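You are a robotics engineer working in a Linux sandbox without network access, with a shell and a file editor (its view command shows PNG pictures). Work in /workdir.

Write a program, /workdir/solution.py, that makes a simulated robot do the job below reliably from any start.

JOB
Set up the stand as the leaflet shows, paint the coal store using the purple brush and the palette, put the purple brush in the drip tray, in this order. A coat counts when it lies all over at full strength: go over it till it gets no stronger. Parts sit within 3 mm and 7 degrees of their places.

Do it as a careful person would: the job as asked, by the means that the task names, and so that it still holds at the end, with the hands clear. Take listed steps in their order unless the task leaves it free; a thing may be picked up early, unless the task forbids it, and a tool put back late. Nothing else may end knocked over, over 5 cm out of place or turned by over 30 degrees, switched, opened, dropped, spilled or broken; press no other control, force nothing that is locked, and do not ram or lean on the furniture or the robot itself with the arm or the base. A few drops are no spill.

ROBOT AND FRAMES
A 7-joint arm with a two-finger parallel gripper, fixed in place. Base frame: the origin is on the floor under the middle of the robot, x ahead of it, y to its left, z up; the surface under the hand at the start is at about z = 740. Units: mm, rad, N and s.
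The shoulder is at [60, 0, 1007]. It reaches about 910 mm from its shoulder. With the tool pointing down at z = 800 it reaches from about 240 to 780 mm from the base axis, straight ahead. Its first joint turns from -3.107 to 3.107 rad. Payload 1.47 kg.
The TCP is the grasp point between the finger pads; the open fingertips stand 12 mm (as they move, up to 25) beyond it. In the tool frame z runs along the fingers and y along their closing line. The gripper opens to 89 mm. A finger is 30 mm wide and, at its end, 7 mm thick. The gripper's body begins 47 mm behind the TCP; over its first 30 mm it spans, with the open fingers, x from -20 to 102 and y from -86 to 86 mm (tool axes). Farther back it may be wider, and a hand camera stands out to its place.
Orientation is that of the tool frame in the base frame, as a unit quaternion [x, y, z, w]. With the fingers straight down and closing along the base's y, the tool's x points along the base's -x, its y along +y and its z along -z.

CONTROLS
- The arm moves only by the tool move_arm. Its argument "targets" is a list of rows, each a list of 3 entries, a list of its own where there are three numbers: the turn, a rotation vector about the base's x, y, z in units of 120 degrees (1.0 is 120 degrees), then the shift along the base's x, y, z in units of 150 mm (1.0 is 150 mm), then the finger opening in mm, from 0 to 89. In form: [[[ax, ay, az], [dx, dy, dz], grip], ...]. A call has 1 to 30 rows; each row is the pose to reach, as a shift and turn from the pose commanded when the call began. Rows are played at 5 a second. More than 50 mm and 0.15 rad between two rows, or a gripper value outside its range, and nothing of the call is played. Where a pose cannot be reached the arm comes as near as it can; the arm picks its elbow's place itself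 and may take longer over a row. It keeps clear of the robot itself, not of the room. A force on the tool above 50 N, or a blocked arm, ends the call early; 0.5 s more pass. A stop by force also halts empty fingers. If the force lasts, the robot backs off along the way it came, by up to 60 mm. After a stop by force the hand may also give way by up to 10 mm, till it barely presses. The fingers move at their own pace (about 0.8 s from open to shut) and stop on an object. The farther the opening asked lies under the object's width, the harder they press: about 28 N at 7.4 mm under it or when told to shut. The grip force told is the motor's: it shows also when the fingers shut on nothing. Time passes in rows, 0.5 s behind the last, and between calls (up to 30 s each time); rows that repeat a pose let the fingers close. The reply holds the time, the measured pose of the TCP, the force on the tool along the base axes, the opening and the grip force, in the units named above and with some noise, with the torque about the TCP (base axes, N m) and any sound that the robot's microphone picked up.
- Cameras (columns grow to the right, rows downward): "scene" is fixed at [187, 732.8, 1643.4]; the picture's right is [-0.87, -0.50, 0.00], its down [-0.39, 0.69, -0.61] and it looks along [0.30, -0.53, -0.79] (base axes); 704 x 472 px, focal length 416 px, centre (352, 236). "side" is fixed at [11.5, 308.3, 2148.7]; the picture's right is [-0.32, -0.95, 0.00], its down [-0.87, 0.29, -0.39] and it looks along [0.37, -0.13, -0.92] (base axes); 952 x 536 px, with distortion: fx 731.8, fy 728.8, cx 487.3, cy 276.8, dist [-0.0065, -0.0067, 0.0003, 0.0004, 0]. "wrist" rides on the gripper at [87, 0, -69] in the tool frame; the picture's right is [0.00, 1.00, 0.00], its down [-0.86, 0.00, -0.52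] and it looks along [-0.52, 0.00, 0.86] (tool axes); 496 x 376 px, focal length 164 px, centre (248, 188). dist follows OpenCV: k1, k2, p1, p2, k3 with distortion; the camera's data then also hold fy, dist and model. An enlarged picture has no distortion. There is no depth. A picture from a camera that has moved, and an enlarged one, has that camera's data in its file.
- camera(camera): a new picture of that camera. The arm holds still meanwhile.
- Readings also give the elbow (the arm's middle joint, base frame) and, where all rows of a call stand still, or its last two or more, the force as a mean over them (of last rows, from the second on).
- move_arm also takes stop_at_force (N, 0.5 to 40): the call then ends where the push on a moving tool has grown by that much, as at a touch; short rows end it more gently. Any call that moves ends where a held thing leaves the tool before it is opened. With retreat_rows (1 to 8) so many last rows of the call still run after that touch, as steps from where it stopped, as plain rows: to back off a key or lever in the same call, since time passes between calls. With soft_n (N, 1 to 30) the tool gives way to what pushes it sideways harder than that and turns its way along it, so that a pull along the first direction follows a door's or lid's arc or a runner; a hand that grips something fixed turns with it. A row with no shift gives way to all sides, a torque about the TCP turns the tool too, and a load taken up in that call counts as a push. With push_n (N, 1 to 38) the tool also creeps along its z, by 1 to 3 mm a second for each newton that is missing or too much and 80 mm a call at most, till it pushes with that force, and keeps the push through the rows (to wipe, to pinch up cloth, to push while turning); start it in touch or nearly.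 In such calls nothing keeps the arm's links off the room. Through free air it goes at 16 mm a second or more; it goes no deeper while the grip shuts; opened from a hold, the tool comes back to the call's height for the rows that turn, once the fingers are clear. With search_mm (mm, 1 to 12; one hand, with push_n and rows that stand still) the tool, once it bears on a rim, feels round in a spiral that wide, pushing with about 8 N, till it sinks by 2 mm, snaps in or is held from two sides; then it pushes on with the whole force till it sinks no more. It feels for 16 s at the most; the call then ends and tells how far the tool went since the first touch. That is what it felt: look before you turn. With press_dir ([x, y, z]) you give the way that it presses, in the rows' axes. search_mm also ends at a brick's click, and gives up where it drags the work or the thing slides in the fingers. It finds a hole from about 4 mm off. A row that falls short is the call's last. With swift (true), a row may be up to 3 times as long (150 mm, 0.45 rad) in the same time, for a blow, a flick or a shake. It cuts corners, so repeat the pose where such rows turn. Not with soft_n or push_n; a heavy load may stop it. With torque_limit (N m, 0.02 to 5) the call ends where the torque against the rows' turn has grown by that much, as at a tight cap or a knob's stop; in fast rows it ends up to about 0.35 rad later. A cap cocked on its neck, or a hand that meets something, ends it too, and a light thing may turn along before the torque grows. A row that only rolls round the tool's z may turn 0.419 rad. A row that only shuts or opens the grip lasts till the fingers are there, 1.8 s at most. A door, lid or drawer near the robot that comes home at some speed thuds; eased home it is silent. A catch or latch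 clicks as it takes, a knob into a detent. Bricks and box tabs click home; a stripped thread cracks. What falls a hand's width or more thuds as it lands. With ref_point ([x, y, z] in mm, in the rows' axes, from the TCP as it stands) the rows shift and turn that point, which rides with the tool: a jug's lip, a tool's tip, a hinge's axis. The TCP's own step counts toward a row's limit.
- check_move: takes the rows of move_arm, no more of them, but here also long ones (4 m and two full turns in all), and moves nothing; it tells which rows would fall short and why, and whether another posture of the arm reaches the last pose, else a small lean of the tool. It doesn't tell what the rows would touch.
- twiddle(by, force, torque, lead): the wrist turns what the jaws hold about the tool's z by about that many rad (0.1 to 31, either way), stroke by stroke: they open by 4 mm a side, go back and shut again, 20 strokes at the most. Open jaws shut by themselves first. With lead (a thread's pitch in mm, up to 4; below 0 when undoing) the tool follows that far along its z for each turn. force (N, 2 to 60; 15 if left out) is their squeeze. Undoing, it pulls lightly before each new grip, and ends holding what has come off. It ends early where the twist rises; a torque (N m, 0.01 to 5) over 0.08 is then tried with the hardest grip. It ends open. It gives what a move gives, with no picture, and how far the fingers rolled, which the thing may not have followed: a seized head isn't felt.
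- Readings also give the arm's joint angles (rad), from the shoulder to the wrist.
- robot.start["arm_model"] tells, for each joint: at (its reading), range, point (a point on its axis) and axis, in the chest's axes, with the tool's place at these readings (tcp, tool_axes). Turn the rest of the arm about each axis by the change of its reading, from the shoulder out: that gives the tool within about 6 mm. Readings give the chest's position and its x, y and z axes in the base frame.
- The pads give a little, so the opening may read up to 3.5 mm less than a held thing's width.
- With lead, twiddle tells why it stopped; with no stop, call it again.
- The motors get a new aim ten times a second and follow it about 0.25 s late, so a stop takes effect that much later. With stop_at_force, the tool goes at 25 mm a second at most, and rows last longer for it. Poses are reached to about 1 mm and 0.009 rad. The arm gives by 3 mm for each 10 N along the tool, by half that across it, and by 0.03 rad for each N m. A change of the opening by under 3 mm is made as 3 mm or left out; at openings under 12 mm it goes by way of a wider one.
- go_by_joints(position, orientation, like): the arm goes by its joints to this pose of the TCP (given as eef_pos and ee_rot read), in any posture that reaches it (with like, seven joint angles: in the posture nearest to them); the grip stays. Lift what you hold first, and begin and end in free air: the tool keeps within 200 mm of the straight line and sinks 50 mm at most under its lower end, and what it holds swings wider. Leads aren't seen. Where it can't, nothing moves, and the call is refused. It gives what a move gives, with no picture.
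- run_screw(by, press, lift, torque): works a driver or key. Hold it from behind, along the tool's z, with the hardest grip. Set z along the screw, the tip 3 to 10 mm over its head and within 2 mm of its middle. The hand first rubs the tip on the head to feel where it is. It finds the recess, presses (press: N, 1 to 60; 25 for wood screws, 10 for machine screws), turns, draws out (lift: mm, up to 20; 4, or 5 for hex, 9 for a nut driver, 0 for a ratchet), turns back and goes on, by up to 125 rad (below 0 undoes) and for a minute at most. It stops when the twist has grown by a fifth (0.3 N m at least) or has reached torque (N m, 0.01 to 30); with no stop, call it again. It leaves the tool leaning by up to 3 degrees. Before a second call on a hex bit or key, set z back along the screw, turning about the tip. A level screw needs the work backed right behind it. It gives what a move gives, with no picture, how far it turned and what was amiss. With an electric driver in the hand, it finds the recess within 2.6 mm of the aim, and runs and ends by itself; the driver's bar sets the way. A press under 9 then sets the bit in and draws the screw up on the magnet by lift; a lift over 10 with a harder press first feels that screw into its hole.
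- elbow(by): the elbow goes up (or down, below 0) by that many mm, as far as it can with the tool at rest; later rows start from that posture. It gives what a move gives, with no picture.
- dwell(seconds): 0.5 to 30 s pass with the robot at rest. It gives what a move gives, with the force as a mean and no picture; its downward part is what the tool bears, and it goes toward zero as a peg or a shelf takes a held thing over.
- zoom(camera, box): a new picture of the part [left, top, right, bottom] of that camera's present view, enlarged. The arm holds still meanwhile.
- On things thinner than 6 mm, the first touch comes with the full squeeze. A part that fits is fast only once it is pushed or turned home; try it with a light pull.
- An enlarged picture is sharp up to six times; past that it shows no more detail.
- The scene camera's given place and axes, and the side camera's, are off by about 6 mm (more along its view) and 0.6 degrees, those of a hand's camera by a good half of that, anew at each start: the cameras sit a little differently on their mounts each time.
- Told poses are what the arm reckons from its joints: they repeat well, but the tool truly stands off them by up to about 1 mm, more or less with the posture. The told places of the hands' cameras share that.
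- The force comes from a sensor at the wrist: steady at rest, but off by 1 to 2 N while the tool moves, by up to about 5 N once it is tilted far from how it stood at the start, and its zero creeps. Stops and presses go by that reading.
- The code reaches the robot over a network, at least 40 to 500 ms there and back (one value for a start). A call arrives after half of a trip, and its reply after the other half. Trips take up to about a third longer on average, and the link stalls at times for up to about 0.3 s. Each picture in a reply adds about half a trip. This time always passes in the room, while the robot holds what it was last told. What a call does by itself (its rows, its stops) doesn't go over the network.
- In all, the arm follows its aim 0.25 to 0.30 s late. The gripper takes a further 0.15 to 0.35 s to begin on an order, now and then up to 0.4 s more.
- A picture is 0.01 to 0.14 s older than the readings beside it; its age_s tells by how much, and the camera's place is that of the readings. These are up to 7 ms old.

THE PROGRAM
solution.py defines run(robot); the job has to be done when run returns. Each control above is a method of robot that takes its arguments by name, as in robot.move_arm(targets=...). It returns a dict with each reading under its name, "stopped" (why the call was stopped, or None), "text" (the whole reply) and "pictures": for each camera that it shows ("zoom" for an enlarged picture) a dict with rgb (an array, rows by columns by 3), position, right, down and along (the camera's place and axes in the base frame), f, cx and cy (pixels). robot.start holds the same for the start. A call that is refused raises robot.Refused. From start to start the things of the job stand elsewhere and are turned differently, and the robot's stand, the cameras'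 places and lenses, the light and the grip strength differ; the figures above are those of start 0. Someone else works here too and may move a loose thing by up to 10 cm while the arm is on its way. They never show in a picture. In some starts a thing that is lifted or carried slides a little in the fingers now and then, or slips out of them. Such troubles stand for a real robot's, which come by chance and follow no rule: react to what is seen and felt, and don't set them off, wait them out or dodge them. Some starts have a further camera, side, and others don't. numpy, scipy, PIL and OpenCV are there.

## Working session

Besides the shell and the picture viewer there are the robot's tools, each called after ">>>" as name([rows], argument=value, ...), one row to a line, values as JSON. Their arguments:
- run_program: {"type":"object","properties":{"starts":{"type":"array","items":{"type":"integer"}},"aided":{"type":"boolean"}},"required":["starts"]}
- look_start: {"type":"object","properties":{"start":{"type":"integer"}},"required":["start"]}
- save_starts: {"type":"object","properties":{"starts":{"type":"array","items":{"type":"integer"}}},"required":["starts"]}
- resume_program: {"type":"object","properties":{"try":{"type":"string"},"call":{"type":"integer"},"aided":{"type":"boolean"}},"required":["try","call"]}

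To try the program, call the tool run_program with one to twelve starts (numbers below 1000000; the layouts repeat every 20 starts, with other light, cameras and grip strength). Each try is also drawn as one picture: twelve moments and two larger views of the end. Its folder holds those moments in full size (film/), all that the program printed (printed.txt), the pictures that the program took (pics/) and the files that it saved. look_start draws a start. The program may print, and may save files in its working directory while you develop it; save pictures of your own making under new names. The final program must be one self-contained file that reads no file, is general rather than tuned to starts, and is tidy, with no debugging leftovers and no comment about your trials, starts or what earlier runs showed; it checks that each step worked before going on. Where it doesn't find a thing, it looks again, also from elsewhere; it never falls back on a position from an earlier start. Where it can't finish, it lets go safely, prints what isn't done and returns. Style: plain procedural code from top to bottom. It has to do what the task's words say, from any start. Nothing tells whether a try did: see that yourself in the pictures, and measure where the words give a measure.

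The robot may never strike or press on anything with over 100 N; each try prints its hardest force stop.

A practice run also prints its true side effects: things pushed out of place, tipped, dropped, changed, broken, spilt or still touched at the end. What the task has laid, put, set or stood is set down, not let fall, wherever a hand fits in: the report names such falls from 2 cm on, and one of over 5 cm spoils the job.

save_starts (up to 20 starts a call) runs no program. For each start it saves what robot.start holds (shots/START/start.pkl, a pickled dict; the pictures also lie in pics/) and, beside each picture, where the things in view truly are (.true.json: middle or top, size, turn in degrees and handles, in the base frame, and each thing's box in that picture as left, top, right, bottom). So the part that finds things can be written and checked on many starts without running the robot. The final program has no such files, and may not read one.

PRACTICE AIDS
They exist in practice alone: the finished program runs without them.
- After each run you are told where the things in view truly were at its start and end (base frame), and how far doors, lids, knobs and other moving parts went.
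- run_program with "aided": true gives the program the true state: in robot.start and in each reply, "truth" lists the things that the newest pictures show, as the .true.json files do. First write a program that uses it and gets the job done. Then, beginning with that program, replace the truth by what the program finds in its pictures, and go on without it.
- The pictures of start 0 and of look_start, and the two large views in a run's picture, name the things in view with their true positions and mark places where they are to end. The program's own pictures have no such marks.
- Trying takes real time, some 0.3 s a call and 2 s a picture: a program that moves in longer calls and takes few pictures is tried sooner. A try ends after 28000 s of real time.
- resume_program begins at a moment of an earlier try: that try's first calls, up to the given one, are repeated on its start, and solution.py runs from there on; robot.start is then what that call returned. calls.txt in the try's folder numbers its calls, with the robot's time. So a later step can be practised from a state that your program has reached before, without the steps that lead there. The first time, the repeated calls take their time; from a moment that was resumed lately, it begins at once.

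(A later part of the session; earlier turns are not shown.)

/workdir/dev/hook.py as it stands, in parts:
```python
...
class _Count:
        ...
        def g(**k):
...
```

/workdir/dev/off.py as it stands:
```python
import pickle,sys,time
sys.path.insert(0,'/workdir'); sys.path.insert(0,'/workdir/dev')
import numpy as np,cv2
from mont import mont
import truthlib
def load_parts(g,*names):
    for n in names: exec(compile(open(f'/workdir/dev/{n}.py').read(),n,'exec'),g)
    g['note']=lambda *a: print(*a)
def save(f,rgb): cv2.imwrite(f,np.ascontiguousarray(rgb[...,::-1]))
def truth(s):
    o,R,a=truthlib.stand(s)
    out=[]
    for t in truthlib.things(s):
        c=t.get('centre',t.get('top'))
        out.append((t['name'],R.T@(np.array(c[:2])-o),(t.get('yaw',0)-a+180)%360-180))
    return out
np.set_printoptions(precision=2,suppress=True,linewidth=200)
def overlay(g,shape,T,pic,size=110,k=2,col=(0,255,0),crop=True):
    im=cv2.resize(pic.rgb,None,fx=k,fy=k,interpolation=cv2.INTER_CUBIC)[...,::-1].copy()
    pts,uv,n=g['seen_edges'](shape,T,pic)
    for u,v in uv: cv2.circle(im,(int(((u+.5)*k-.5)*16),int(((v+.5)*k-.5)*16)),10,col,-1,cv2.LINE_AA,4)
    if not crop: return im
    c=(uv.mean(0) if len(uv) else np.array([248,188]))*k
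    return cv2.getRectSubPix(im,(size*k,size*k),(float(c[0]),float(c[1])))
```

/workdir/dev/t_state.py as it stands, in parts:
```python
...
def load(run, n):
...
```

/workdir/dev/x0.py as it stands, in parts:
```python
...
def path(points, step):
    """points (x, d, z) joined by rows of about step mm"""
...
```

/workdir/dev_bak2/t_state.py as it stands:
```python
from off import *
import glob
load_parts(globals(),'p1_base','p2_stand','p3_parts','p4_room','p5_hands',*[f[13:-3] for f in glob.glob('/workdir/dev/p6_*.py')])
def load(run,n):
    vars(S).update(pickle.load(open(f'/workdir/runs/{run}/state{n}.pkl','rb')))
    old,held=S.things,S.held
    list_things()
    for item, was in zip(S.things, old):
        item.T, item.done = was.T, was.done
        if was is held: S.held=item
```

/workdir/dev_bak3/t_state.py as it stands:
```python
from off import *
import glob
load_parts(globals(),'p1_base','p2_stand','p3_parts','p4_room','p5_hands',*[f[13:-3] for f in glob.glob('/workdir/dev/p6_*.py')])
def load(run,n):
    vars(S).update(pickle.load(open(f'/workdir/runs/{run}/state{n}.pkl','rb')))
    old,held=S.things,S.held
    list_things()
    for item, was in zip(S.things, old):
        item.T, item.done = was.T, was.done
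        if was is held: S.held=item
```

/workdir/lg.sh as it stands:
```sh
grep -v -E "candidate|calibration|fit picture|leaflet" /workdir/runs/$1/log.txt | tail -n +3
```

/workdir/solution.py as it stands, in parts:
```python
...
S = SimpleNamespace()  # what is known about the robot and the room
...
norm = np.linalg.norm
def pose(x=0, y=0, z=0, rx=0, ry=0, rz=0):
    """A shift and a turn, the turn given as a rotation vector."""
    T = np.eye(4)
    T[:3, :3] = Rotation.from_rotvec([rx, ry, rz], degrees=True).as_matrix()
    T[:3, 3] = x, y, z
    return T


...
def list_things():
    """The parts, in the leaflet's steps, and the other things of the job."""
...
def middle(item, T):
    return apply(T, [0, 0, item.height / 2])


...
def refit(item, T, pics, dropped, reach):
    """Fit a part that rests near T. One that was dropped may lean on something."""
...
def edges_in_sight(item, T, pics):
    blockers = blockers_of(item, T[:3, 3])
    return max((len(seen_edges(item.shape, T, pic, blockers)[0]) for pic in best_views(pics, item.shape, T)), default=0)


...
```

View /workdir/runs/045_start30/film.png

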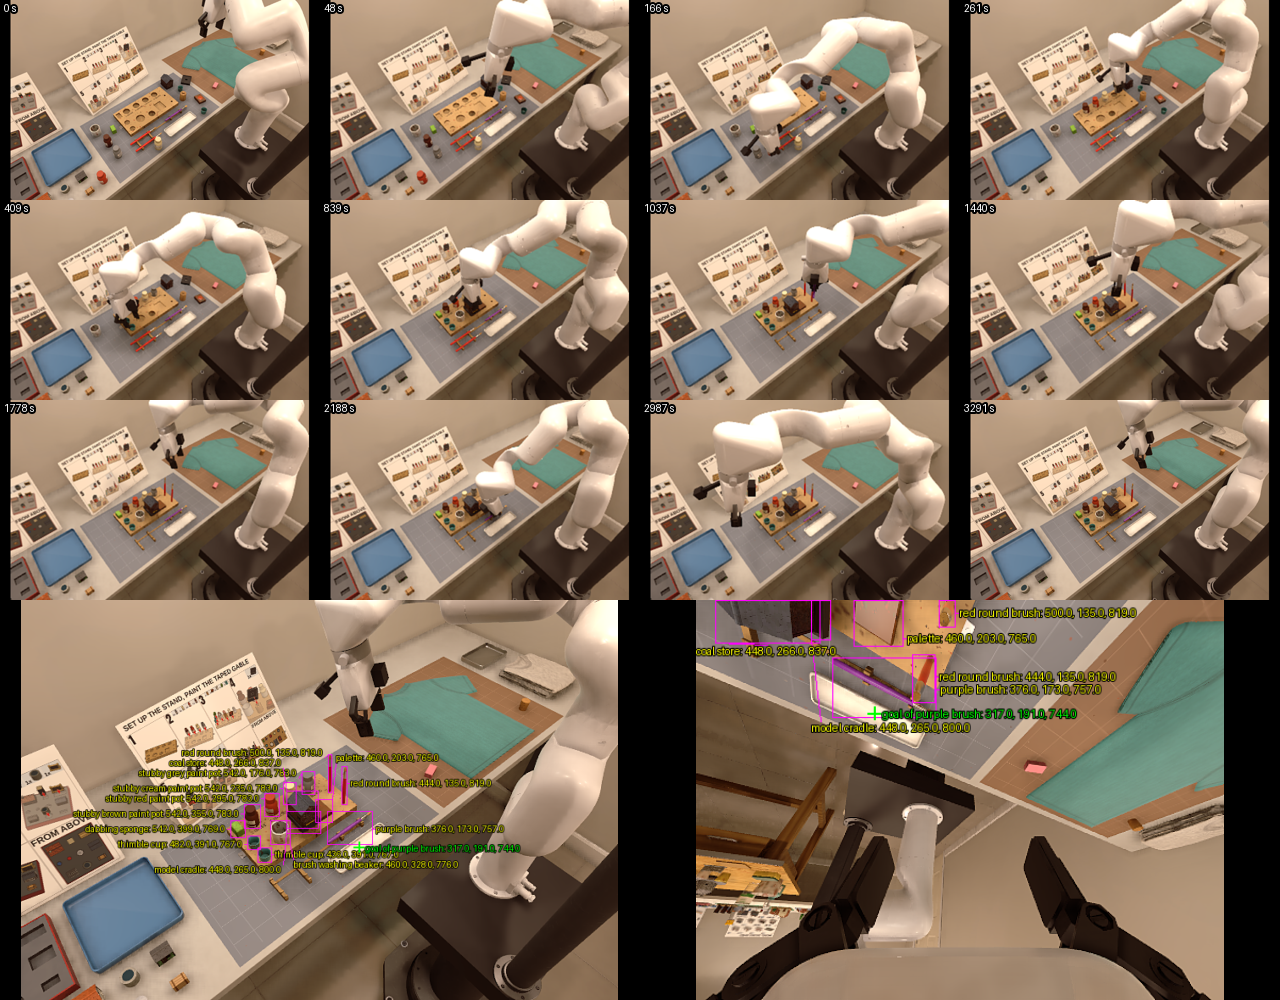

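```bash
cd /workdir && awk -F'[][]' '$2>425 && $2<480' runs/045_start30/log.txt | cut -c1-200 | head -50; sh lg.sh 045_start30 | grep -v neighbour | awk -F'[][]' '$2>611 && $2<790' | cut -c1-220 | head -70; grep -n "fit picture" runs/045_start30/log.txt | awk -F'[][]' '$2>611 && $2<790' | tr '\n' ' '
```

```text
[425.7] gripped 42.0 20.5 [-0.4, 0.5, 0.6]
[428.3] TROUBLE the palette slipped out of the fingers
[437.8] CHECKPOINT 215 1
[477.9]   candidate palette False 0.59 [ 280.09 -132.45    7.84] 0.0 85.12 0.08
[477.9]   candidate palette True 0.69 [ 280.23 -132.57    9.03] 177.0 102.57 0.0
[477.9]   candidate palette True 0.7 [ 280.35 -132.49    7.18] 5.0 71.0 -0.1
[477.9]   candidate palette True 0.71 [ 280.14 -132.49    9.37] 177.0 79.93 -0.13
[477.9]   candidate palette True 0.7 [ 280.2  -132.59    7.44] 5.0 45.1 -0.25
[477.9]   candidate palette True 0.72 [ 280.04 -132.37    9.77] 177.0 40.3 -0.33
[477.9]   candidate palette True 0.45 [-63.57  70.19  26.34] 93.0 -9.29 -0.34
[477.9]   candidate palette True 0.42 [-13.63  70.47  21.06] 90.0 -17.32 -0.4
[477.9]   candidate palette True 0.36 [ 280.19 -123.56   18.65] 180.0 -54.02 -0.42
[477.9]   candidate palette True 0.36 [ 296.1  -130.39    7.93] 180.0 -58.81 -0.45
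[477.9]   candidate palette True 0.59 [ 270.21 -123.     42.43] 87.0 -13.46 -0.46
[477.9]   candidate palette True -0.01 [ 61.93 -31.45  14.55] 1.0 -26.06 -0.0
[477.9]   candidate palette True -0.11 [ 61.63 -29.18  24.5 ] 3.0 -49.54 -0.05
[477.9]   candidate palette True -0.1 [ 62.01 -28.3   15.21] 4.0 -35.92 -0.05
[477.9]   candidate palette True -0.19 [ 58.19 -32.7   26.35] 18.0 -71.82 -0.05
[477.9]   candidate palette True -0.17 [ 62.04 -31.11  16.71] 14.0 -42.11 -0.05
[477.9]   candidate palette True -0.07 [ 61.88 -30.73  20.76] 21.0 -40.56 -0.05
[477.9]   candidate palette True -0.15 [ 62.25 -31.69  22.12] 18.0 -55.36 -0.05
[477.9]   candidate palette True -0.02 [ 61.91 -31.36  14.42] 1.0 -32.16 -0.05
[477.9]   candidate palette True -0.15 [ 61.   -30.67  26.97] 18.0 -74.64 -0.05
[477.9]   candidate palette True -0.25 [ 61.73 -30.86  20.07] 20.0 -56.63 -0.05
[477.9]   candidate palette True -0.16 [ 61.35 -30.16  22.13] 21.0 -61.28 -0.05
[477.9]   candidate palette True -0.28 [ 64.04 -31.02  28.08] 36.0 -85.01 -0.05
[477.9]   candidate palette True -0.13 [ 61.63 -31.26  19.45] 24.0 -45.41 -0.05
[477.9]   candidate palette True -0.1 [ 62.01 -30.65  21.4 ] 23.0 -49.68 -0.05
[477.9]   candidate palette True -0.09 [ 62.24 -30.92  24.36] 22.0 -54.77 -0.05
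[477.9]   candidate palette True -0.09 [ 59.13 -32.61  22.78] 16.0 -52.56 -0.05
[477.9]   candidate palette True -0.15 [ 61.28 -31.81  20.04] 19.0 -48.71 -0.05
[477.9] plan beaker 1.75 tilt 0.0 at [-0. -0. 38.] width 44 58 place [-62. -32.  12.] -15.0
[477.9] plan beaker 1.75 tilt 0.0 at [-0. -0. 38.] width 44 58 place [-62. -32.  12.] -15.0
[611.9]       TRUTH wooden painting handle [  0.61 -45.04  32.77] yaw 88.98 tilt 0 foot [745.0, 802.0]
[611.9] CHECKPOINT 302 0
[611.9] plan palette 13.06 tilt -134.12 at [  0.    16.36 -13.23] width 42 47 place [-277.26 -132.48   26.  ] -20.0
[626.6] travel 24 rows, height 107.5 joints [-0.08 -0.38  0.58  2.88 -0.83  0.83  2.34] planned [ 0.46 -0.3   0.03  2.85 -0.99  0.98  2.46]
[626.6] confirm palette 0.79 [0.43 0.2  2.62] [-6.57 -5.89 -0.24]
[631.2] confirm palette 0.71 [-1.08  0.43 -2.02] [ 6.6  10.9   0.25]
[636.7] gripped 42.3 20.4 [-0.4, 0.0, 2.0]
[646.8] travel 31 rows, height 106.0 joints [0.57 0.98 0.39 1.16 0.39 1.37 1.06] planned [0.78 0.96 0.04 1.13 0.66 1.46 0.94]
[646.8] hold [0.48 0.36 0.31 0.1  0.13 0.36 0.04] 0.51
[646.8]    moved [ 3.06 -0.25 -1.28] [  0.34 -10.3    0.06] 42.3
[654.7]   pressed 0.2 [-0.6, 1.1, 2.8] [-0.89, 0.5, 2.42] None
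[654.7]       AT palette [-278.42 -136.96   25.77] tilt 90 hand [-274.52 -125.26   45.37]
[658.9] confirm palette 0.55 [ 0.66  0.14 -2.9 ] [-0.01 -1.3  -0.  ]
[658.9] plan palette 7.31 tilt -30.0 at [ 0.   12.   36.25] width 42 56 place [240. -60.   0.] -40.0
[670.5] travel 18 rows, height 105.3 joints [ 1.61  0.87 -0.24  1.39 -0.85  1.33  2.2 ] planned [ 1.48  0.85 -0.05  1.39 -0.98  1.41  2.25]
[670.5] confirm palette 0.64 [-0.23 -0.23 -0.32] [ 0.31 -0.55 -0.  ]
[673.9] confirm palette 0.65 [ 0.28 -0.24 -0.18] [ 0.2  -0.16  0.  ]
[680.0] gripped 42.0 20.4 [-0.7, 0.1, 1.5]
[690.1] travel 31 rows, height 112.7 joints [ 0.72  0.43 -0.89  2.13  0.59  1.31  0.16] planned [-0.12  0.28  0.01  2.15  0.3   1.18  0.4 ]
[690.1] hold [0.57 0.45 0.42 0.18 0.13 0.49 0.02] 0.4
[690.1]    moved [-0.17 -0.24 -0.19] [-0.   -0.02 -0.14] 42.0
[698.1]   pressed 1.7 [-0.9, 0.3, 1.1] [-1.28, 0.51, 1.9] None
[701.1]   pressed 0.1 [-1.5, 0.5, 3.6] [-1.5, 0.39, 2.73] None
[701.1]       AT palette [240.6  -59.11   8.77] tilt 180 hand [247.51 -49.72  36.67]
[705.2] confirm palette 0.63 [-0.72  0.05  0.67] [0.   0.   0.25]
[705.2] plan palette 4.11 tilt 0.0 at [ 0.    0.   30.31] width 52 66 place [ 62. -32.  16.] 0.0
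[711.7]    elbow before [ 0.99 -0.13 -0.91  2.53 -0.18  0.73 -0.54] [91.9, -27.0, 1302.0] [433.5  25.7 838.8]
[713.0]    elbow after  [ 0.99 -0.13 -0.91  2.53 -0.18  0.73 -0.54] [91.9, -27.0, 1302.0] [433.8  25.9 839.1] clock: 713.0 eef_pos: [433.8, 25.9, 839.1] ee_rot: [0.929, 0.369, -0.019, 0.007] wrist_force: [-0.4, 0.0, 0.8]
[714.4]    elbow before [ 0.98 -0.17 -0.92  2.56 -0.22  0.69 -0.64] [83.8, -39.1, 1300.9] [433.   26.3 840.3]
[715.6]    elbow after  [ 0.98 -0.17 -0.92  2.56 -0.22  0.69 -0.64] [83.8, -39.1, 1300.9] [433.   26.3 840.3] clock: 715.6 eef_pos: [433.0, 26.3, 840.3] ee_rot: [0.905, 0.426, 0.001, 0.002] wrist_force: [-0.7, 0.4, 0.2] 
[715.6] travel 14 rows, height 82.5 joints [ 0.98 -0.17 -0.92  2.56 -0.22  0.69 -0.64] planned [ 0.07 -0.11 -0.    2.56  0.    0.68 -0.81]
[715.6] confirm palette 0.75 [ 0.01  0.43 -0.25] [ 0.    0.   -0.18]
[720.8] confirm palette 0.74 [ 0.28 -0.05  0.11] [0.  0.  0.1]
[725.6] gripped 52.1 20.2 [-0.6, 0.4, 1.1]
[730.8] travel 14 rows, height 90.8 joints [ 1.26  0.21 -0.8   2.3   0.22  0.7  -1.26] planned [ 0.47  0.15 -0.    2.31 -0.    0.68 -1.1 ]
[730.8] hold [0.64 0.54 0.54 0.24 0.16 0.55 0.07] 0.45
[730.8]    moved [-0.06 -0.03 -0.18] [-0.   -0.1   0.01] 52.1
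[730.8] stand here 1.0 [ 0.28 -0.41 -0.11]
[736.0]   free [-0.4, 0.4, 0.2] None
[738.9]   pressed 6.2 [-0.4, 0.3, 0.7] [-0.54, 0.38, 0.48] None
[741.9]   pressed 0.2 [-1.1, 0.0, 3.4] [-0.81, 0.27, 2.76] None
[741.9] seating [0. 0. 0.] [0.32 0.33 0.82] [-0.17 -0.03 -0.01]
[741.9]       AT palette [ 62.61 -32.06  24.77] tilt 180 hand [ 63.21 -31.76  45.47]
[746.1] seated 0.66 [0.48 0.34 0.41] [ 0.01  0.03 -0.09] or 0.65 [0.18 0.39 1.11] [0.21 4.23 0.01]
[748.2]       TRUTH palette [ 62.61 -32.06  24.77] yaw 179.98 tilt 180 foot [756.0, 774.0]
[748.2] CHECKPOINT 361 0
[748.2] plan cradle 2.13 tilt 0.0 at [-0.    0.   20.99] width 68 82 place [  0. -44.  53.] 180.0
[754.6]    elbow before [ 0.88  0.33 -1.01  2.23  0.4   0.77 -1.02] [172.1, 65.0, 1275.1] [522.  -52.  834.3]
[756.0]    elbow after  [ 0.72  0.27 -0.85  2.23  0.29  0.75 -0.94] [169.0, 42.9, 1280.9] [522.  -51.  834.5] clock: 756.0 eef_pos: [522.0, -51.0, 834.5] ee_rot: [0.952, 0.305, 0.001, 0.002] wrist_force: [-0.6, 0.6, 0.7]
[757.1] travel 13 rows, height 120.9 joints [ 0.72  0.27 -0.85  2.23  0.29  0.75 -0.94] planned [-0.11  0.18  0.    2.24  0.    0.73 -0.73]
[757.1] confirm cradle 0.97 [-0.64  0.43 -0.28] [0.   0.   0.05]
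[762.0] confirm cradle 0.98 [-0.31  0.23 -0.02] [ 0.    0.   -0.01]
[766.9] gripped 68.0 20.6 [-0.8, 0.3, 0.9]
[774.4] travel 24 rows, height 125.3 joints [ 1.15  0.18 -0.56  2.19  0.14  0.81 -1.06] planned [ 0.6   0.15  0.    2.2   0.    0.8  -0.97]
[774.4] hold [0.3  0.79 0.78 0.78 0.37 0.07 0.05] 0
[774.4]    moved [-0.04 -0.21  5.37] [ 0.03 -0.27 -0.02] 68.0
[774.4] base here 0.7 [-0.26  0.3  -0.2 ] [-0.   -0.    0.55]
[778.4]   free [-0.7, 0.4, 0.4] None
[781.3]   pressed 7.4 [-0.7, 0.5, 0.1] [-0.56, 0.41, 0.51] None
[784.3]   pressed 4.0 [-0.9, 0.0, 3.3] [-0.69, 0.33, 1.55] None
[787.2]   pressed 0.0 [-0.9, 0.4, 3.6] [-0.77, 0.19, 3.21] None
[787.2] seating [0. 0. 0.] [-0.36 -0.72 -0.32] [ 0.04 -0.02  0.34]
[787.2]       AT model cradle [  0.61 -44.04  59.77] tilt 0 hand [  1.11 -44.24  77.97]
356:[626.6]    fit picture 50 360:[631.2]    fit picture 51 366:[646.8]    fit picture 52 369:[658.9]    fit picture 53 373:[670.5]    fit picture 54 377:[673.9]    fit picture 55 383:[690.1]    fit picture 56 387:[705.2]    fit picture 57 395:[715.6]    fit picture 58 401:[720.8]    fit picture 59 407:[730.8]    fit picture 60 409:[730.8]    fit picture 61 416:[746.1]    fit picture 62 423:[757.1]    fit picture 63 426:[762.0]    fit picture 64 432:[774.4]    fit picture 65 
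```

```bash
cd /workdir && awk -F'[][]' '$2>395 && $2<680' runs/045_start31/log.txt | grep -E "palette|TROUBLE|gripped" | cut -c1-200 | head -70; cat dev/t_state.py
```

```text
[403.5] confirm palette 0.85 [-0.15  0.28  0.13] [0.   0.   1.48]
[407.5] confirm palette 0.95 [-0.16 -0.13  0.13] [ 0.    0.   -0.01]
[410.9] gripped 52.0 21.5 [-0.3, 0.3, 0.0]
[412.9] TROUBLE the palette slipped out of the fingers
[446.9]   candidate palette False 0.53 [207.3  -19.34   7.73] 0.0 73.67 0.08
[446.9]   candidate palette True 0.62 [207.77 -19.15   8.22] 180.0 87.2 0.0
[446.9]   candidate palette True 0.52 [207.33 -19.36   7.72] 0.0 42.07 -0.09
[446.9]   candidate palette True 0.58 [207.53 -19.13   8.65] 178.0 52.72 -0.12
[446.9]   candidate palette True 0.28 [-11.22  70.34  20.98] 90.0 -25.66 -0.34
[446.9]   candidate palette True 0.43 [210.76 -18.42  17.66] 164.0 -26.39 -0.36
[446.9]   candidate palette True -16.03 [-63.  58.   8.] 180.0 -813.6 -0.37
[446.9]   candidate palette True 0.52 [207.   -19.29   7.91] 3.0 -15.2 -0.4
[446.9]   candidate palette True 0.37 [-52.06  70.49  20.99] 90.0 -21.27 -0.4
[446.9]   candidate palette True 0.24 [-54.46  43.24  26.04] 90.0 -32.03 -0.4
[446.9]   candidate palette True 0.2 [-61.15  58.86  25.94] 90.0 -28.85 -0.41
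[446.9]   candidate palette True -0.08 [ 62.09 -31.4   14.01] 1.0 -24.36 -0.0
[446.9]   candidate palette True -0.22 [ 60.61 -29.35  26.72] 18.0 -88.13 -0.05
[446.9]   candidate palette True -0.24 [ 60.78 -32.63  27.13] 18.0 -85.0 -0.05
[446.9]   candidate palette True -0.17 [ 59.63 -32.4   21.32] 15.0 -56.8 -0.05
[446.9]   candidate palette True -0.22 [ 61.87 -32.11  16.19] 16.0 -46.33 -0.05
[446.9]   candidate palette True -0.11 [ 61.77 -31.23  20.7 ] 20.0 -43.97 -0.05
[446.9]   candidate palette True -0.16 [ 62.83 -31.69  21.55] 17.0 -57.13 -0.05
[446.9]   candidate palette True -0.13 [ 62.12 -32.04  15.23] 4.0 -41.5 -0.05
[446.9]   candidate palette True -0.15 [ 61.4 -31.   26.8] 18.0 -74.51 -0.05
[446.9]   candidate palette True -0.27 [ 57.57 -30.58  28.04] 36.0 -98.05 -0.05
[446.9]   candidate palette True -0.25 [ 61.22 -31.04  27.82] 36.0 -90.11 -0.05
[446.9]   candidate palette True -0.14 [ 59.53 -32.06  21.87] 17.0 -55.9 -0.05
[446.9]   candidate palette True -0.26 [ 63.46 -32.71  27.82] 36.0 -92.18 -0.05
[446.9]   candidate palette True -0.22 [ 63.9  -29.5   27.93] 36.0 -88.56 -0.05
[446.9]   candidate palette True -0.11 [ 62.63 -31.52  23.68] 20.0 -55.75 -0.05
[446.9]   candidate palette True -0.14 [ 59.29 -31.8   22.04] 17.0 -57.76 -0.05
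[446.9]   candidate palette True -0.11 [ 61.92 -31.74  20.69] 18.0 -45.59 -0.05
[491.1] gripped 43.9 20.8 [0.0, 0.3, 0.0]
[515.6]    neighbour palette 0.89 51 319
[523.8] gripped 33.5 18.4 [-0.2, 0.3, -0.1]
[546.0] plan palette 11.96 tilt -122.46 at [ -0.   -3.6 -11. ] width 42 47 place [-280. -168.   26.] -0.0
[558.1] confirm palette 0.68 [0.73 0.3  2.56] [ 4.97 -7.21 -0.24]
[561.7] confirm palette 0.64 [-0.69 -0.03  0.05] [0.   0.   0.33]
[563.9] TROUBLE the hand met something
[573.9] plan palette 14.88 tilt -125.64 at [  0.   -10.54 -18.26] width 42 47 place [-280. -168.   26.] -0.0
[586.3] confirm palette 0.66 [ 0.26 -0.11  0.  ] [-0.    0.    0.56]
[589.7] confirm palette 0.63 [-0.55 -0.12  0.08] [ 0.   0.  -0.3]
[593.9] gripped 42.8 23.3 [-0.1, 0.1, 1.0]
[593.9]       AT palette [207.77 -48.77   8.71] tilt 0 hand [142.07 -57.94 122.71]
[597.1] TROUBLE the palette slipped out of the fingers
[630.0]   candidate palette False 0.5 [208.45 -47.87   7.91] 0.0 69.04 0.08
[630.0]   candidate palette True 0.64 [208.8  -48.37   8.26] 180.0 91.92 0.0
[630.0]   candidate palette True 0.61 [208.8  -48.02   9.62] 177.0 68.92 -0.07
[630.0]   candidate palette True 0.68 [208.57 -47.77   7.77] 8.0 59.88 -0.15
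[630.0]   candidate palette True 0.65 [208.47 -47.6    8.68] 8.0 29.38 -0.29
[630.0]   candidate palette True 0.65 [208.81 -47.67  11.04] 175.0 29.91 -0.3
[630.0]   candidate palette True 0.63 [209.33 -47.48  11.74] 173.0 25.6 -0.31
[630.0]   candidate palette True 0.25 [-15.56  70.75  31.95] 90.0 -31.28 -0.32
[630.0]   candidate palette True 0.53 [209.06 -50.44   6.15] 165.0 -5.84 -0.36
[630.0]   candidate palette True 0.65 [208.95 -48.11   9.12] 176.0 19.43 -0.36
[630.0]   candidate palette True -0.12 [-433.4   235.71   48.14] 90.0 -149.14 -0.36
[630.0]   candidate palette True -0.01 [ 62.46 -32.06  14.58] 0.0 -26.3 -0.0
[630.0]   candidate palette True -0.21 [ 62.12 -28.16  26.09] 18.0 -84.76 -0.05
[630.0]   candidate palette True -0.04 [ 61.76 -31.65  15.61] 2.0 -36.66 -0.05
[630.0]   candidate palette True -0.23 [ 61.8  -32.57  26.72] 18.0 -79.2 -0.05
[630.0]   candidate palette True -0.05 [ 62.   -31.83  15.53] 3.0 -37.32 -0.05
[630.0]   candidate palette True -0.17 [ 62.   -31.98  16.39] 6.0 -49.33 -0.05
[630.0]   candidate palette True -0.16 [ 63.47 -31.15  18.98] 12.0 -53.89 -0.05
[630.0]   candidate palette True -0.18 [ 61.88 -31.69  26.05] 18.0 -69.94 -0.05
[630.0]   candidate palette True -0.18 [ 63.05 -35.5   15.31] 8.0 -42.08 -0.05
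[630.0]   candidate palette True -0.16 [ 62.74 -29.9   21.68] 22.0 -59.54 -0.05
[630.0]   candidate palette True -0.23 [ 62.   -29.63  27.72] 36.0 -87.64 -0.05
[630.0]   candidate palette True -0.27 [ 61.88 -29.6   27.6 ] 36.0 -74.29 -0.05
[630.0]   candidate palette True -0.21 [ 62.75 -31.88  19.24] 20.0 -54.33 -0.05
[630.0]   candidate palette True -0.19 [ 62.16 -31.23  19.69] 17.0 -50.34 -0.05
import sys, glob, pickle, os
sys.path.insert(0, '/workdir')
import solution as s
from solution import *
def load(run, n):
    vars(S).update(pickle.load(open(f'/workdir/runs/{run}/state{n}.pkl', 'rb')))
    old, held = S.things, S.held
    list_things()
    for item, was in zip(S.things, old):
        item.T, item.done, item.dropped, item.home = was.T, was.done, was.dropped, was.home
        if was is held: S.held = item
    f = f'/workdir/runs/{run}/first.pkl'
    if os.path.exists(f): S.first_look = pickle.load(open(f, 'rb'))
s.note = lambda *a: print(*[round(float(v), 2) if isinstance(v, (float, np.floating)) else v for v in a]) if 'candidate' not in str(a[0]) else None
def draw(out='/workdir/tmp_map.png', extra=()):
    map_room()
    im = cv2.applyColorMap(np.clip(S.maps[0] * 2, 0, 255).astype(np.uint8), cv2.COLORMAP_TURBO)
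    for p, c in extra:
        for q in np.atleast_2d(p): cv2.circle(im, tuple(int(v) for v in (apply(inv(S.stand), q)[:2] - MAP_CORNER) / MAP_CELL), 1, c, -1)
    cv2.circle(im, tuple(int(v) for v in (apply(inv(S.stand), S.pivots[0])[:2] - MAP_CORNER) / MAP_CELL), 6, (255, 255, 255), -1)
    cv2.imwrite(out, cv2.resize(im[::-1], None, fx=1.6, fy=1.6))
```

```bash
cd /workdir && ls runs/045_start30/fit0{4[89],5[0-9],6[0-2]}*.jpg; python3 - <<'E'
import pickle,cv2,numpy as np,glob
ims=[]
for f in ['runs/045_start30/fit0%d.pkl'%k for k in (50,51,53,58,59,62)]+[g.split('_palette')[0]+'.pkl' for g in sorted(glob.glob('runs/045_start30/fit0[34]*palette.jpg'))]+[g.split('_palette')[0]+'.pkl' for g in sorted(glob.glob('runs/045_start31/fit*palette.jpg'))][:4]:
    d=pickle.load(open(f,'rb')); im=d['pic'].rgb[...,::-1].copy(); cv2.putText(im,f[5:],(5,15),0,0.5,(0,255,255)); ims.append(cv2.resize(im,(400,303)))
while len(ims)%4: ims.append(ims[0]*0)
cv2.imwrite('tmp_m.png',np.vstack([np.hstack(ims[i:i+4]) for i in range(0,len(ims),4)]))
E
```

```text
runs/045_start30/fit048_stand.jpg
runs/045_start30/fit049_handle.jpg
runs/045_start30/fit050_palette.jpg
runs/045_start30/fit051_palette.jpg
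runs/045_start30/fit052_palette.jpg
runs/045_start30/fit053_palette.jpg
runs/045_start30/fit054_palette.jpg
runs/045_start30/fit055_palette.jpg
runs/045_start30/fit056_palette.jpg
runs/045_start30/fit057_palette.jpg
runs/045_start30/fit058_palette.jpg
runs/045_start30/fit059_palette.jpg
runs/045_start30/fit060_palette.jpg
runs/045_start30/fit061_stand.jpg
runs/045_start30/fit062_palette.jpg
```

View /workdir/tmp_m.png

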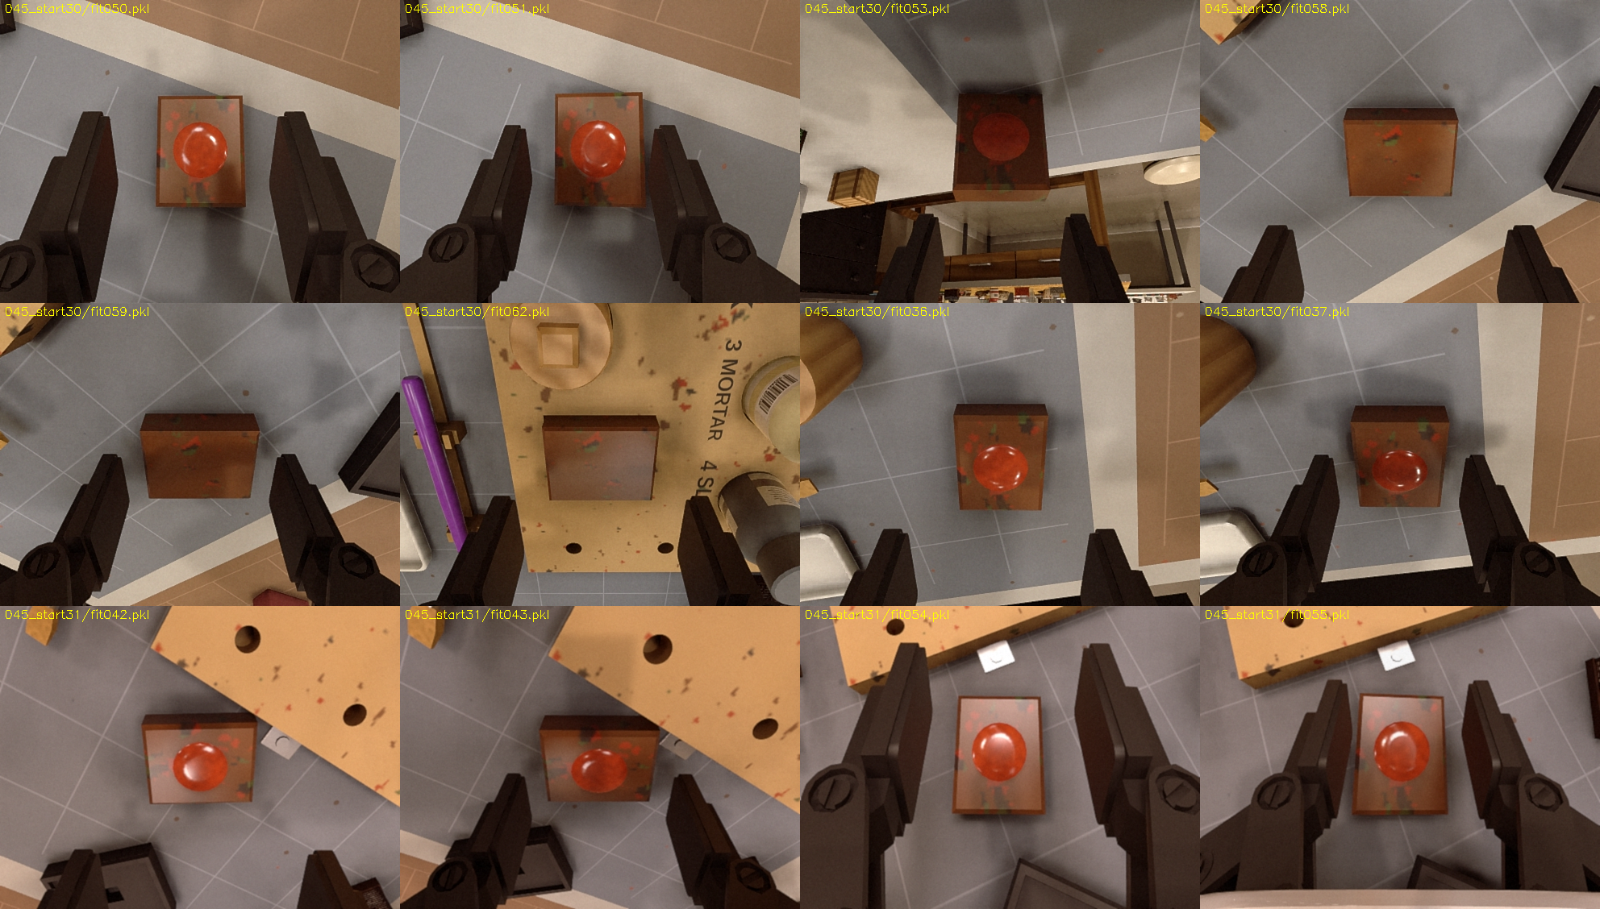

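```bash
cd /workdir && ls dev/ | tr '\n' ' '; cat > dev/t_flip.py <<'E'
import sys, glob, pickle, os, re
sys.path.insert(0, '/workdir')
import solution as s
from solution import *
s.note = lambda *a: None
list_things()
items = {i.name: i for i in S.things}
def flips(item, T):
    h = item.height / 2
    out = []
    for turn in ((180, 0), (0, 180))[:1 + (item is S.store)]:
        U = T @ pose(z=h, rx=turn[0], ry=turn[1]) @ pose(z=-h)
        out.append(U)
    return out
rows = []
want = sys.argv[1].split(',')
for f in sorted(glob.glob('/workdir/runs/0[34]*/fit*.jpg')):
    name = os.path.basename(f)[7:-4].replace('_', ' ')
    if not any(w in name for w in want): continue
    d = pickle.load(open(f[:f.rindex('/') + 7] + '.pkl', 'rb'))
    if d['held']: continue
    item, T, pic = items[name], d['T'], d['pic']
    S.stand = d['stand']
    tr = [t for t in d['truth'] if name.split()[-1] in t['name'] and 'centre' in t and norm(np.array(t['centre']) - middle(item, T)) < 12]
    tilt = tr[0].get('tilt') if tr else None
    mine = np.degrees(np.arccos(T[2, 2].clip(-1, 1)))
    if tilt is None: continue
    if tilt < 3 and mine < 3 and np.random.default_rng(len(rows) + hash(f) % 1000).random() > float(sys.argv[2]): continue
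    res = []
    for U in [T] + flips(item, T):
        U2, share = refit(item, U, [pic], False, 4)
        res.append((share, edges_in_sight(item, U2, [pic])))
    print(f[14:], 'true tilt', tilt, 'mine', round(mine), ' '.join('%.2f/%d' % r for r in res), 'diff %.2f' % (res[0][0] - max(r[0] for r in res[1:])), flush=True)
E
(timeout 500 python3 dev/t_flip.py palette 0.3 > /tmp/fl1.txt &  timeout 500 python3 dev/t_flip.py cradle,beaker 0.2 > /tmp/fl2.txt; wait); sort -k10 -n /tmp/fl1.txt | awk '{print}' | head -70
```

```text
edit.py hook.py kin.py lib0.py off.py p1_base.py p2_stand.py p3_parts.py p4_room.py p5_hands.py p6_paint.py p7_run.py r_noise.py t_b.py t_bp.py t_br.py t_c26.py t_c27.py t_c27b.py t_cal.py t_col.py t_cup.py t_cup2.py t_det.py t_det2.py t_det3.py t_det4.py t_fall0.py t_fall1.py t_fall2.py t_fall3.py t_feas.py t_h2.py t_h3.py t_h4.py t_h5.py t_h6.py t_hold.py t_leaf.py t_leaf2.py t_map.py t_map2.py t_mos.py t_plan.py t_rack.py t_seat.py t_seat2.py t_seat3.py t_shape.py t_shape_b.py t_slide.py t_state.py t_sweep.py t_tape.py t_tr.py t_tray.py t_wall.py t_why.py t_x.py t_yaw.py truthlib.py util.py x0.py x1.py x_drop.py x_drop_tail.py x_surv.py 045_start31/fit058_palette.jpg true tilt 0 mine 180 0.50/152 0.93/124 diff -0.43
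045_start30/fit053_palette.jpg true tilt 90 mine 90 0.55/181 0.93/153 diff -0.37
045_start30/fit055_palette.jpg true tilt 90 mine 90 0.65/171 0.93/164 diff -0.28
045_start30/fit206_palette.jpg true tilt 180 mine 0 0.64/133 0.92/160 diff -0.28
045_start31/fit059_palette.jpg true tilt 0 mine 180 0.55/152 0.83/124 diff -0.28
045_start30/fit082_palette.jpg true tilt 180 mine 0 0.58/132 0.84/160 diff -0.27
045_start30/fit152_palette.jpg true tilt 180 mine 0 0.66/132 0.92/160 diff -0.26
045_start30/fit180_palette.jpg true tilt 180 mine 1 0.65/132 0.90/160 diff -0.26
045_start30/fit200_palette.jpg true tilt 180 mine 0 0.65/133 0.91/160 diff -0.26
045_start30/fit209_palette.jpg true tilt 180 mine 0 0.65/133 0.91/160 diff -0.26
045_start30/fit054_palette.jpg true tilt 90 mine 90 0.68/171 0.92/164 diff -0.25
045_start30/fit096_palette.jpg true tilt 180 mine 0 0.67/132 0.92/160 diff -0.25
045_start30/fit166_palette.jpg true tilt 180 mine 1 0.66/132 0.90/160 diff -0.25
045_start30/fit194_palette.jpg true tilt 180 mine 0 0.66/132 0.91/160 diff -0.25
045_start30/fit203_palette.jpg true tilt 180 mine 0 0.66/133 0.91/160 diff -0.25
045_start30/fit110_palette.jpg true tilt 180 mine 0 0.67/132 0.91/160 diff -0.24
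045_start30/fit124_palette.jpg true tilt 180 mine 0 0.67/133 0.91/160 diff -0.24
045_start30/fit138_palette.jpg true tilt 180 mine 0 0.66/133 0.91/160 diff -0.24
045_start30/fit197_palette.jpg true tilt 180 mine 0 0.67/133 0.91/160 diff -0.23
045_start30/fit062_palette.jpg true tilt 180 mine 0 0.67/132 0.87/160 diff -0.20
045_start30/fit051_palette.jpg true tilt 0 mine 177 0.71/180 0.90/151 diff -0.19
045_start30/fit058_palette.jpg true tilt 180 mine 0 0.75/157 0.95/185 diff -0.19
045_start31/fit057_palette.jpg true tilt 0 mine 171 0.59/152 0.73/124 diff -0.13
045_start31/fit056_palette.jpg true tilt 0 mine 171 0.65/152 0.73/124 diff -0.08
045_start31/fit054_palette.jpg true tilt 0 mine 171 0.70/208 0.77/180 diff -0.07
045_start31/fit055_palette.jpg true tilt 0 mine 171 0.63/152 0.69/124 diff -0.05
045_start30/fit057_palette.jpg true tilt 180 mine 0 0.63/171 0.68/164 diff -0.04
045_start30/fit050_palette.jpg true tilt 0 mine 168 0.80/208 0.83/180 diff -0.02
045_start30/fit059_palette.jpg true tilt 180 mine 0 0.73/157 0.75/164 diff -0.02
045_start38/fit046_palette.jpg true tilt 0 mine 0 0.92/157 0.80/185 diff 0.12
037_start2/fit036_palette.jpg true tilt 0 mine 0 0.92/157 0.78/185 diff 0.13
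037_start7/fit049_palette.jpg true tilt 0 mine 0 0.89/153 0.77/164 diff 0.13
041_start27/fit034_palette.jpg true tilt 0 mine 0 0.85/153 0.71/164 diff 0.14
037_start11/fit046_palette.jpg true tilt 0 mine 0 0.93/157 0.76/185 diff 0.16
041_start22/fit036_palette.jpg true tilt 0 mine 0 0.90/157 0.73/185 diff 0.17
045_start36/fit071_palette.jpg true tilt 0 mine 0 0.89/132 0.70/160 diff 0.20
039_start18/fit040_palette.jpg true tilt 0 mine 0 0.95/157 0.73/185 diff 0.21
045_start33/fit037_palette.jpg true tilt 0 mine 0 0.91/153 0.71/181 diff 0.21
045_start35/fit032_palette.jpg true tilt 0 mine 0 0.92/153 0.72/164 diff 0.21
045_start36/fit037_palette.jpg true tilt 0 mine 0 0.96/153 0.75/164 diff 0.21
039_start15/fit031_palette.jpg true tilt 0 mine 0 0.93/153 0.72/181 diff 0.22
044_start26/fit077_palette.jpg true tilt 0 mine 1 0.85/115 0.62/127 diff 0.23
037_start2/fit040_palette.jpg true tilt 0 mine 0 0.94/132 0.70/160 diff 0.24
041_start21/fit036_palette.jpg true tilt 0 mine 0 0.96/157 0.72/185 diff 0.24
045_start38/fit050_palette.jpg true tilt 0 mine 0 0.96/132 0.72/160 diff 0.24
041_start22/fit040_palette.jpg true tilt 0 mine 0 0.95/132 0.71/160 diff 0.25
041_start23/fit040_palette.jpg true tilt 0 mine 0 0.93/153 0.69/181 diff 0.25
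039_start17/fit037_palette.jpg true tilt 0 mine 0 0.98/157 0.72/164 diff 0.26
045_start36/fit040_palette.jpg true tilt 0 mine 0 0.94/132 0.68/160 diff 0.26
035_start7/fit040_palette.jpg true tilt 0 mine 0 0.92/132 0.66/160 diff 0.27
041_start21/fit040_palette.jpg true tilt 0 mine 0 0.98/132 0.71/160 diff 0.27
035_start6/fit036_palette.jpg true tilt 0 mine 0 0.90/153 0.62/181 diff 0.28
037_start12/fit037_palette.jpg true tilt 0 mine 0 0.95/153 0.67/164 diff 0.28
041_start25/fit044_palette.jpg true tilt 0 mine 0 0.95/132 0.66/160 diff 0.28
041_start26/fit095_palette.jpg true tilt 0 mine 1 0.90/115 0.62/127 diff 0.28
041_start28/fit037_palette.jpg true tilt 0 mine 0 0.97/153 0.69/164 diff 0.28
039_start13/fit037_palette.jpg true tilt 0 mine 0 0.95/153 0.67/181 diff 0.29
045_start37/fit077_palette.jpg true tilt 0 mine 0 0.86/116 0.57/129 diff 0.29
045_start39/fit041_palette.jpg true tilt 0 mine 0 0.95/153 0.65/164 diff 0.29
035_start4/fit040_palette.jpg true tilt 0 mine 0 0.95/153 0.65/164 diff 0.30
045_start32/fit039_palette.jpg true tilt 0 mine 0 0.97/153 0.68/164 diff 0.30
045_start33/fit038_palette.jpg true tilt 0 mine 0 0.97/153 0.66/164 diff 0.30
034_start1/fit042_palette.jpg true tilt 0 mine 0 0.97/132 0.66/160 diff 0.31
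035_start6/fit040_palette.jpg true tilt 0 mine 0 0.95/132 0.64/160 diff 0.31
037_start13/fit039_palette.jpg true tilt 0 mine 0 0.97/153 0.66/164 diff 0.31
045_start31/fit043_palette.jpg true tilt 0 mine 0 0.95/149 0.64/156 diff 0.31
045_start34/fit040_palette.jpg true tilt 0 mine 0 0.94/132 0.63/160 diff 0.31
045_start37/fit039_palette.jpg true tilt 0 mine 0 0.99/157 0.68/164 diff 0.31
037_start11/fit043_palette.jpg true tilt 0 mine 0 0.97/147 0.65/154 diff 0.32
035_start7/fit036_palette.jpg true tilt 0 mine 0 0.94/153 0.60/181 diff 0.34
```

```bash
cd /workdir && for n in cradle beaker; do grep $n /tmp/fl2.txt | sort -k10 -n | head -14; grep -c $n /tmp/fl2.txt; done; (timeout 500 python3 dev/t_flip.py cup,sponge,handle 0.08 > /tmp/fl3.txt &  timeout 500 python3 dev/t_flip.py pot,store 0.03 > /tmp/fl4.txt; wait); for n in cup sponge handle pot store; do cat /tmp/fl3.txt /tmp/fl4.txt | grep $n | awk '{print $NF, $0}' | sort -n | head -9 | cut -d' ' -f2-; cat /tmp/fl3.txt /tmp/fl4.txt | grep -c $n; done
```

```text
041_start28/fit054_cradle.jpg true tilt 0 mine 0 0.88/243 1.00/135 diff -0.12
037_start7/fit064_cradle.jpg true tilt 0 mine 0 0.93/243 1.00/135 diff -0.07
037_start13/fit144_cradle.jpg true tilt 0 mine 0 0.92/243 0.98/135 diff -0.06
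039_start14/fit059_cradle.jpg true tilt 0 mine 0 0.89/243 0.96/135 diff -0.06
039_start3/fit068_cradle.jpg true tilt 0 mine 0 0.95/243 1.00/135 diff -0.05
041_start20/fit061_cradle.jpg true tilt 0 mine 0 0.95/243 1.00/135 diff -0.05
045_start37/fit057_cradle.jpg true tilt 0 mine 0 0.89/243 0.94/135 diff -0.05
041_start21/fit057_cradle.jpg true tilt 0 mine 0 0.96/243 1.00/135 diff -0.04
041_start26/fit076_cradle.jpg true tilt 0 mine 0 0.94/243 0.97/135 diff -0.04
037_start11/fit062_cradle.jpg true tilt 0 mine 0 0.96/243 0.99/135 diff -0.03
037_start8/fit052_cradle.jpg true tilt 0 mine 0 0.97/243 1.00/135 diff -0.03
039_start17/fit056_cradle.jpg true tilt 0 mine 0 0.94/243 0.97/135 diff -0.03
039_start3/fit070_cradle.jpg true tilt 0 mine 0 0.92/243 0.95/135 diff -0.03
035_start2/fit054_cradle.jpg true tilt 0 mine 0 0.97/243 0.99/135 diff -0.02
38
045_start32/fit044_beaker.jpg true tilt 0 mine 0 0.91/154 0.83/149 diff 0.07
035_start3/fit069_beaker.jpg true tilt 0 mine 0 0.92/128 0.84/124 diff 0.08
035_start5/fit047_beaker.jpg true tilt 0 mine 0 0.97/154 0.87/154 diff 0.09
037_start12/fit045_beaker.jpg true tilt 0 mine 0 0.90/126 0.80/122 diff 0.09
045_start36/fit042_beaker.jpg true tilt 0 mine 0 0.92/153 0.83/154 diff 0.09
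035_start3/fit066_beaker.jpg true tilt 0 mine 0 0.89/154 0.78/148 diff 0.10
035_start5/fit057_beaker.jpg true tilt 0 mine 0 0.91/128 0.81/122 diff 0.10
045_start30/fit039_beaker.jpg true tilt 0 mine 0 0.92/154 0.82/148 diff 0.10
035_start5/fit053_beaker.jpg true tilt 0 mine 0 0.97/154 0.86/154 diff 0.11
037_start10/fit053_beaker.jpg true tilt 0 mine 0 0.96/154 0.84/154 diff 0.12
041_start21/fit045_beaker.jpg true tilt 0 mine 0 0.85/126 0.73/124 diff 0.12
041_start24/fit045_beaker.jpg true tilt 0 mine 0 0.84/126 0.72/122 diff 0.12
045_start36/fit041_beaker.jpg true tilt 0 mine 0 0.96/153 0.83/153 diff 0.13
035_start7/fit045_beaker.jpg true tilt 0 mine 0 0.91/128 0.77/124 diff 0.15
28
035_start3/fit054_thimble_cup.jpg true tilt 10 mine 1 0.42/67 0.43/62 diff -0.02
039_start18/fit034_thimble_cup.jpg true tilt 39 mine 0 0.33/66 0.30/62 diff 0.03
041_start26/fit060_thimble_cup.jpg true tilt 85 mine 85 0.88/67 0.73/66 diff 0.15
035_start3/fit055_thimble_cup.jpg true tilt 10 mine 10 0.57/65 0.38/63 diff 0.18
035_start3/fit056_thimble_cup.jpg true tilt 10 mine 10 0.51/65 0.31/63 diff 0.20
041_start26/fit061_thimble_cup.jpg true tilt 85 mine 85 0.94/64 0.72/64 diff 0.22
041_start26/fit063_thimble_cup.jpg true tilt 85 mine 85 0.89/66 0.66/64 diff 0.23
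039_start19/fit026_thimble_cup.jpg true tilt 0 mine 0 0.67/92 0.41/92 diff 0.26
034_start1/fit034_thimble_cup.jpg true tilt 0 mine 0 0.61/91 0.29/92 diff 0.32
40
037_start7/fit025_sponge.jpg true tilt 0 mine 0 0.89/100 0.90/100 diff -0.01
039_start13/fit022_sponge.jpg true tilt 0 mine 0 0.82/119 0.83/119 diff -0.01
035_start3/fit029_sponge.jpg true tilt 0 mine 0 0.85/100 0.85/100 diff -0.00
041_start20/fit027_sponge.jpg true tilt 0 mine 3 0.78/102 0.78/102 diff -0.00
035_start4/fit022_sponge.jpg true tilt 0 mine 0 0.90/119 0.90/119 diff 0.00
045_start31/fit029_sponge.jpg true tilt 0 mine 0 0.67/100 0.67/100 diff 0.00
044_start26/fit027_sponge.jpg true tilt 0 mine 0 0.92/119 0.91/119 diff 0.02
7
039_start13/fit051_handle.jpg true tilt 0 mine 0 0.72/207 0.39/146 diff 0.33
039_start13/fit048_handle.jpg true tilt 0 mine 0 0.77/244 0.41/171 diff 0.36
041_start27/fit043_handle.jpg true tilt 0 mine 0 0.84/234 0.46/179 diff 0.38
045_start33/fit047_handle.jpg true tilt 0 mine 0 0.82/251 0.40/171 diff 0.42
035_start3/fit071_handle.jpg true tilt 0 mine 0 0.87/233 0.43/178 diff 0.44
039_start0/fit053_handle.jpg true tilt 0 mine 0 0.87/233 0.41/178 diff 0.46
041_start22/fit046_handle.jpg true tilt 0 mine 0 0.81/234 0.36/179 diff 0.46
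041_start24/fit046_handle.jpg true tilt 0 mine 0 0.94/221 0.47/179 diff 0.46
045_start30/fit046_handle.jpg true tilt 0 mine 0 0.86/233 0.39/178 diff 0.46
12
044_start26/fit013_cream_pot.jpg true tilt 90 mine 90 0.84/191 0.61/191 diff 0.24
044_start26/fit014_cream_pot.jpg true tilt 90 mine 90 0.81/190 0.55/190 diff 0.26
041_start24/fit016_grey_pot.jpg true tilt 0 mine 0 0.72/224 0.45/175 diff 0.27
037_start11/fit018_red_pot.jpg true tilt 90 mine 90 0.82/197 0.53/191 diff 0.29
041_start25/fit005_brown_pot.jpg true tilt 0 mine 0 0.71/174 0.41/156 diff 0.30
039_start3/fit002_brown_pot.jpg true tilt 0 mine 0 0.70/224 0.39/178 diff 0.31
039_start18/fit002_brown_pot.jpg true tilt 0 mine 0 0.72/223 0.39/175 diff 0.32
045_start30/fit001_brown_pot.jpg true tilt 0 mine 0 0.73/224 0.39/175 diff 0.34
037_start11/fit019_red_pot.jpg true tilt 90 mine 90 0.84/191 0.47/189 diff 0.37
23
035_start7/fit059_coal_store.jpg true tilt 7 mine 1 0.52/211 0.44/206 0.41/206 diff 0.08
035_start7/fit060_coal_store.jpg true tilt 7 mine 7 0.61/291 0.41/295 0.41/295 diff 0.19
035_start7/fit062_coal_store.jpg true tilt 7 mine 7 0.59/208 0.34/198 0.35/198 diff 0.24
041_start29/fit059_coal_store.jpg true tilt 0 mine 0 0.60/215 0.33/212 0.34/212 diff 0.26
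038_start7/fit001_coal_store.jpg true tilt 88 mine 88 0.83/210 0.55/198 0.55/198 diff 0.28
037_start2/fit057_coal_store.jpg true tilt 0 mine 0 0.74/187 0.41/200 0.38/200 diff 0.32
038_start7/fit002_coal_store.jpg true tilt 88 mine 88 0.92/208 0.58/198 0.58/198 diff 0.33
035_start7/fit061_coal_store.jpg true tilt 7 mine 7 0.61/208 0.27/198 0.27/198 diff 0.34
041_start26/fit082_coal_store.jpg true tilt 0 mine 0 0.82/203 0.36/198 0.32/198 diff 0.46
12
```

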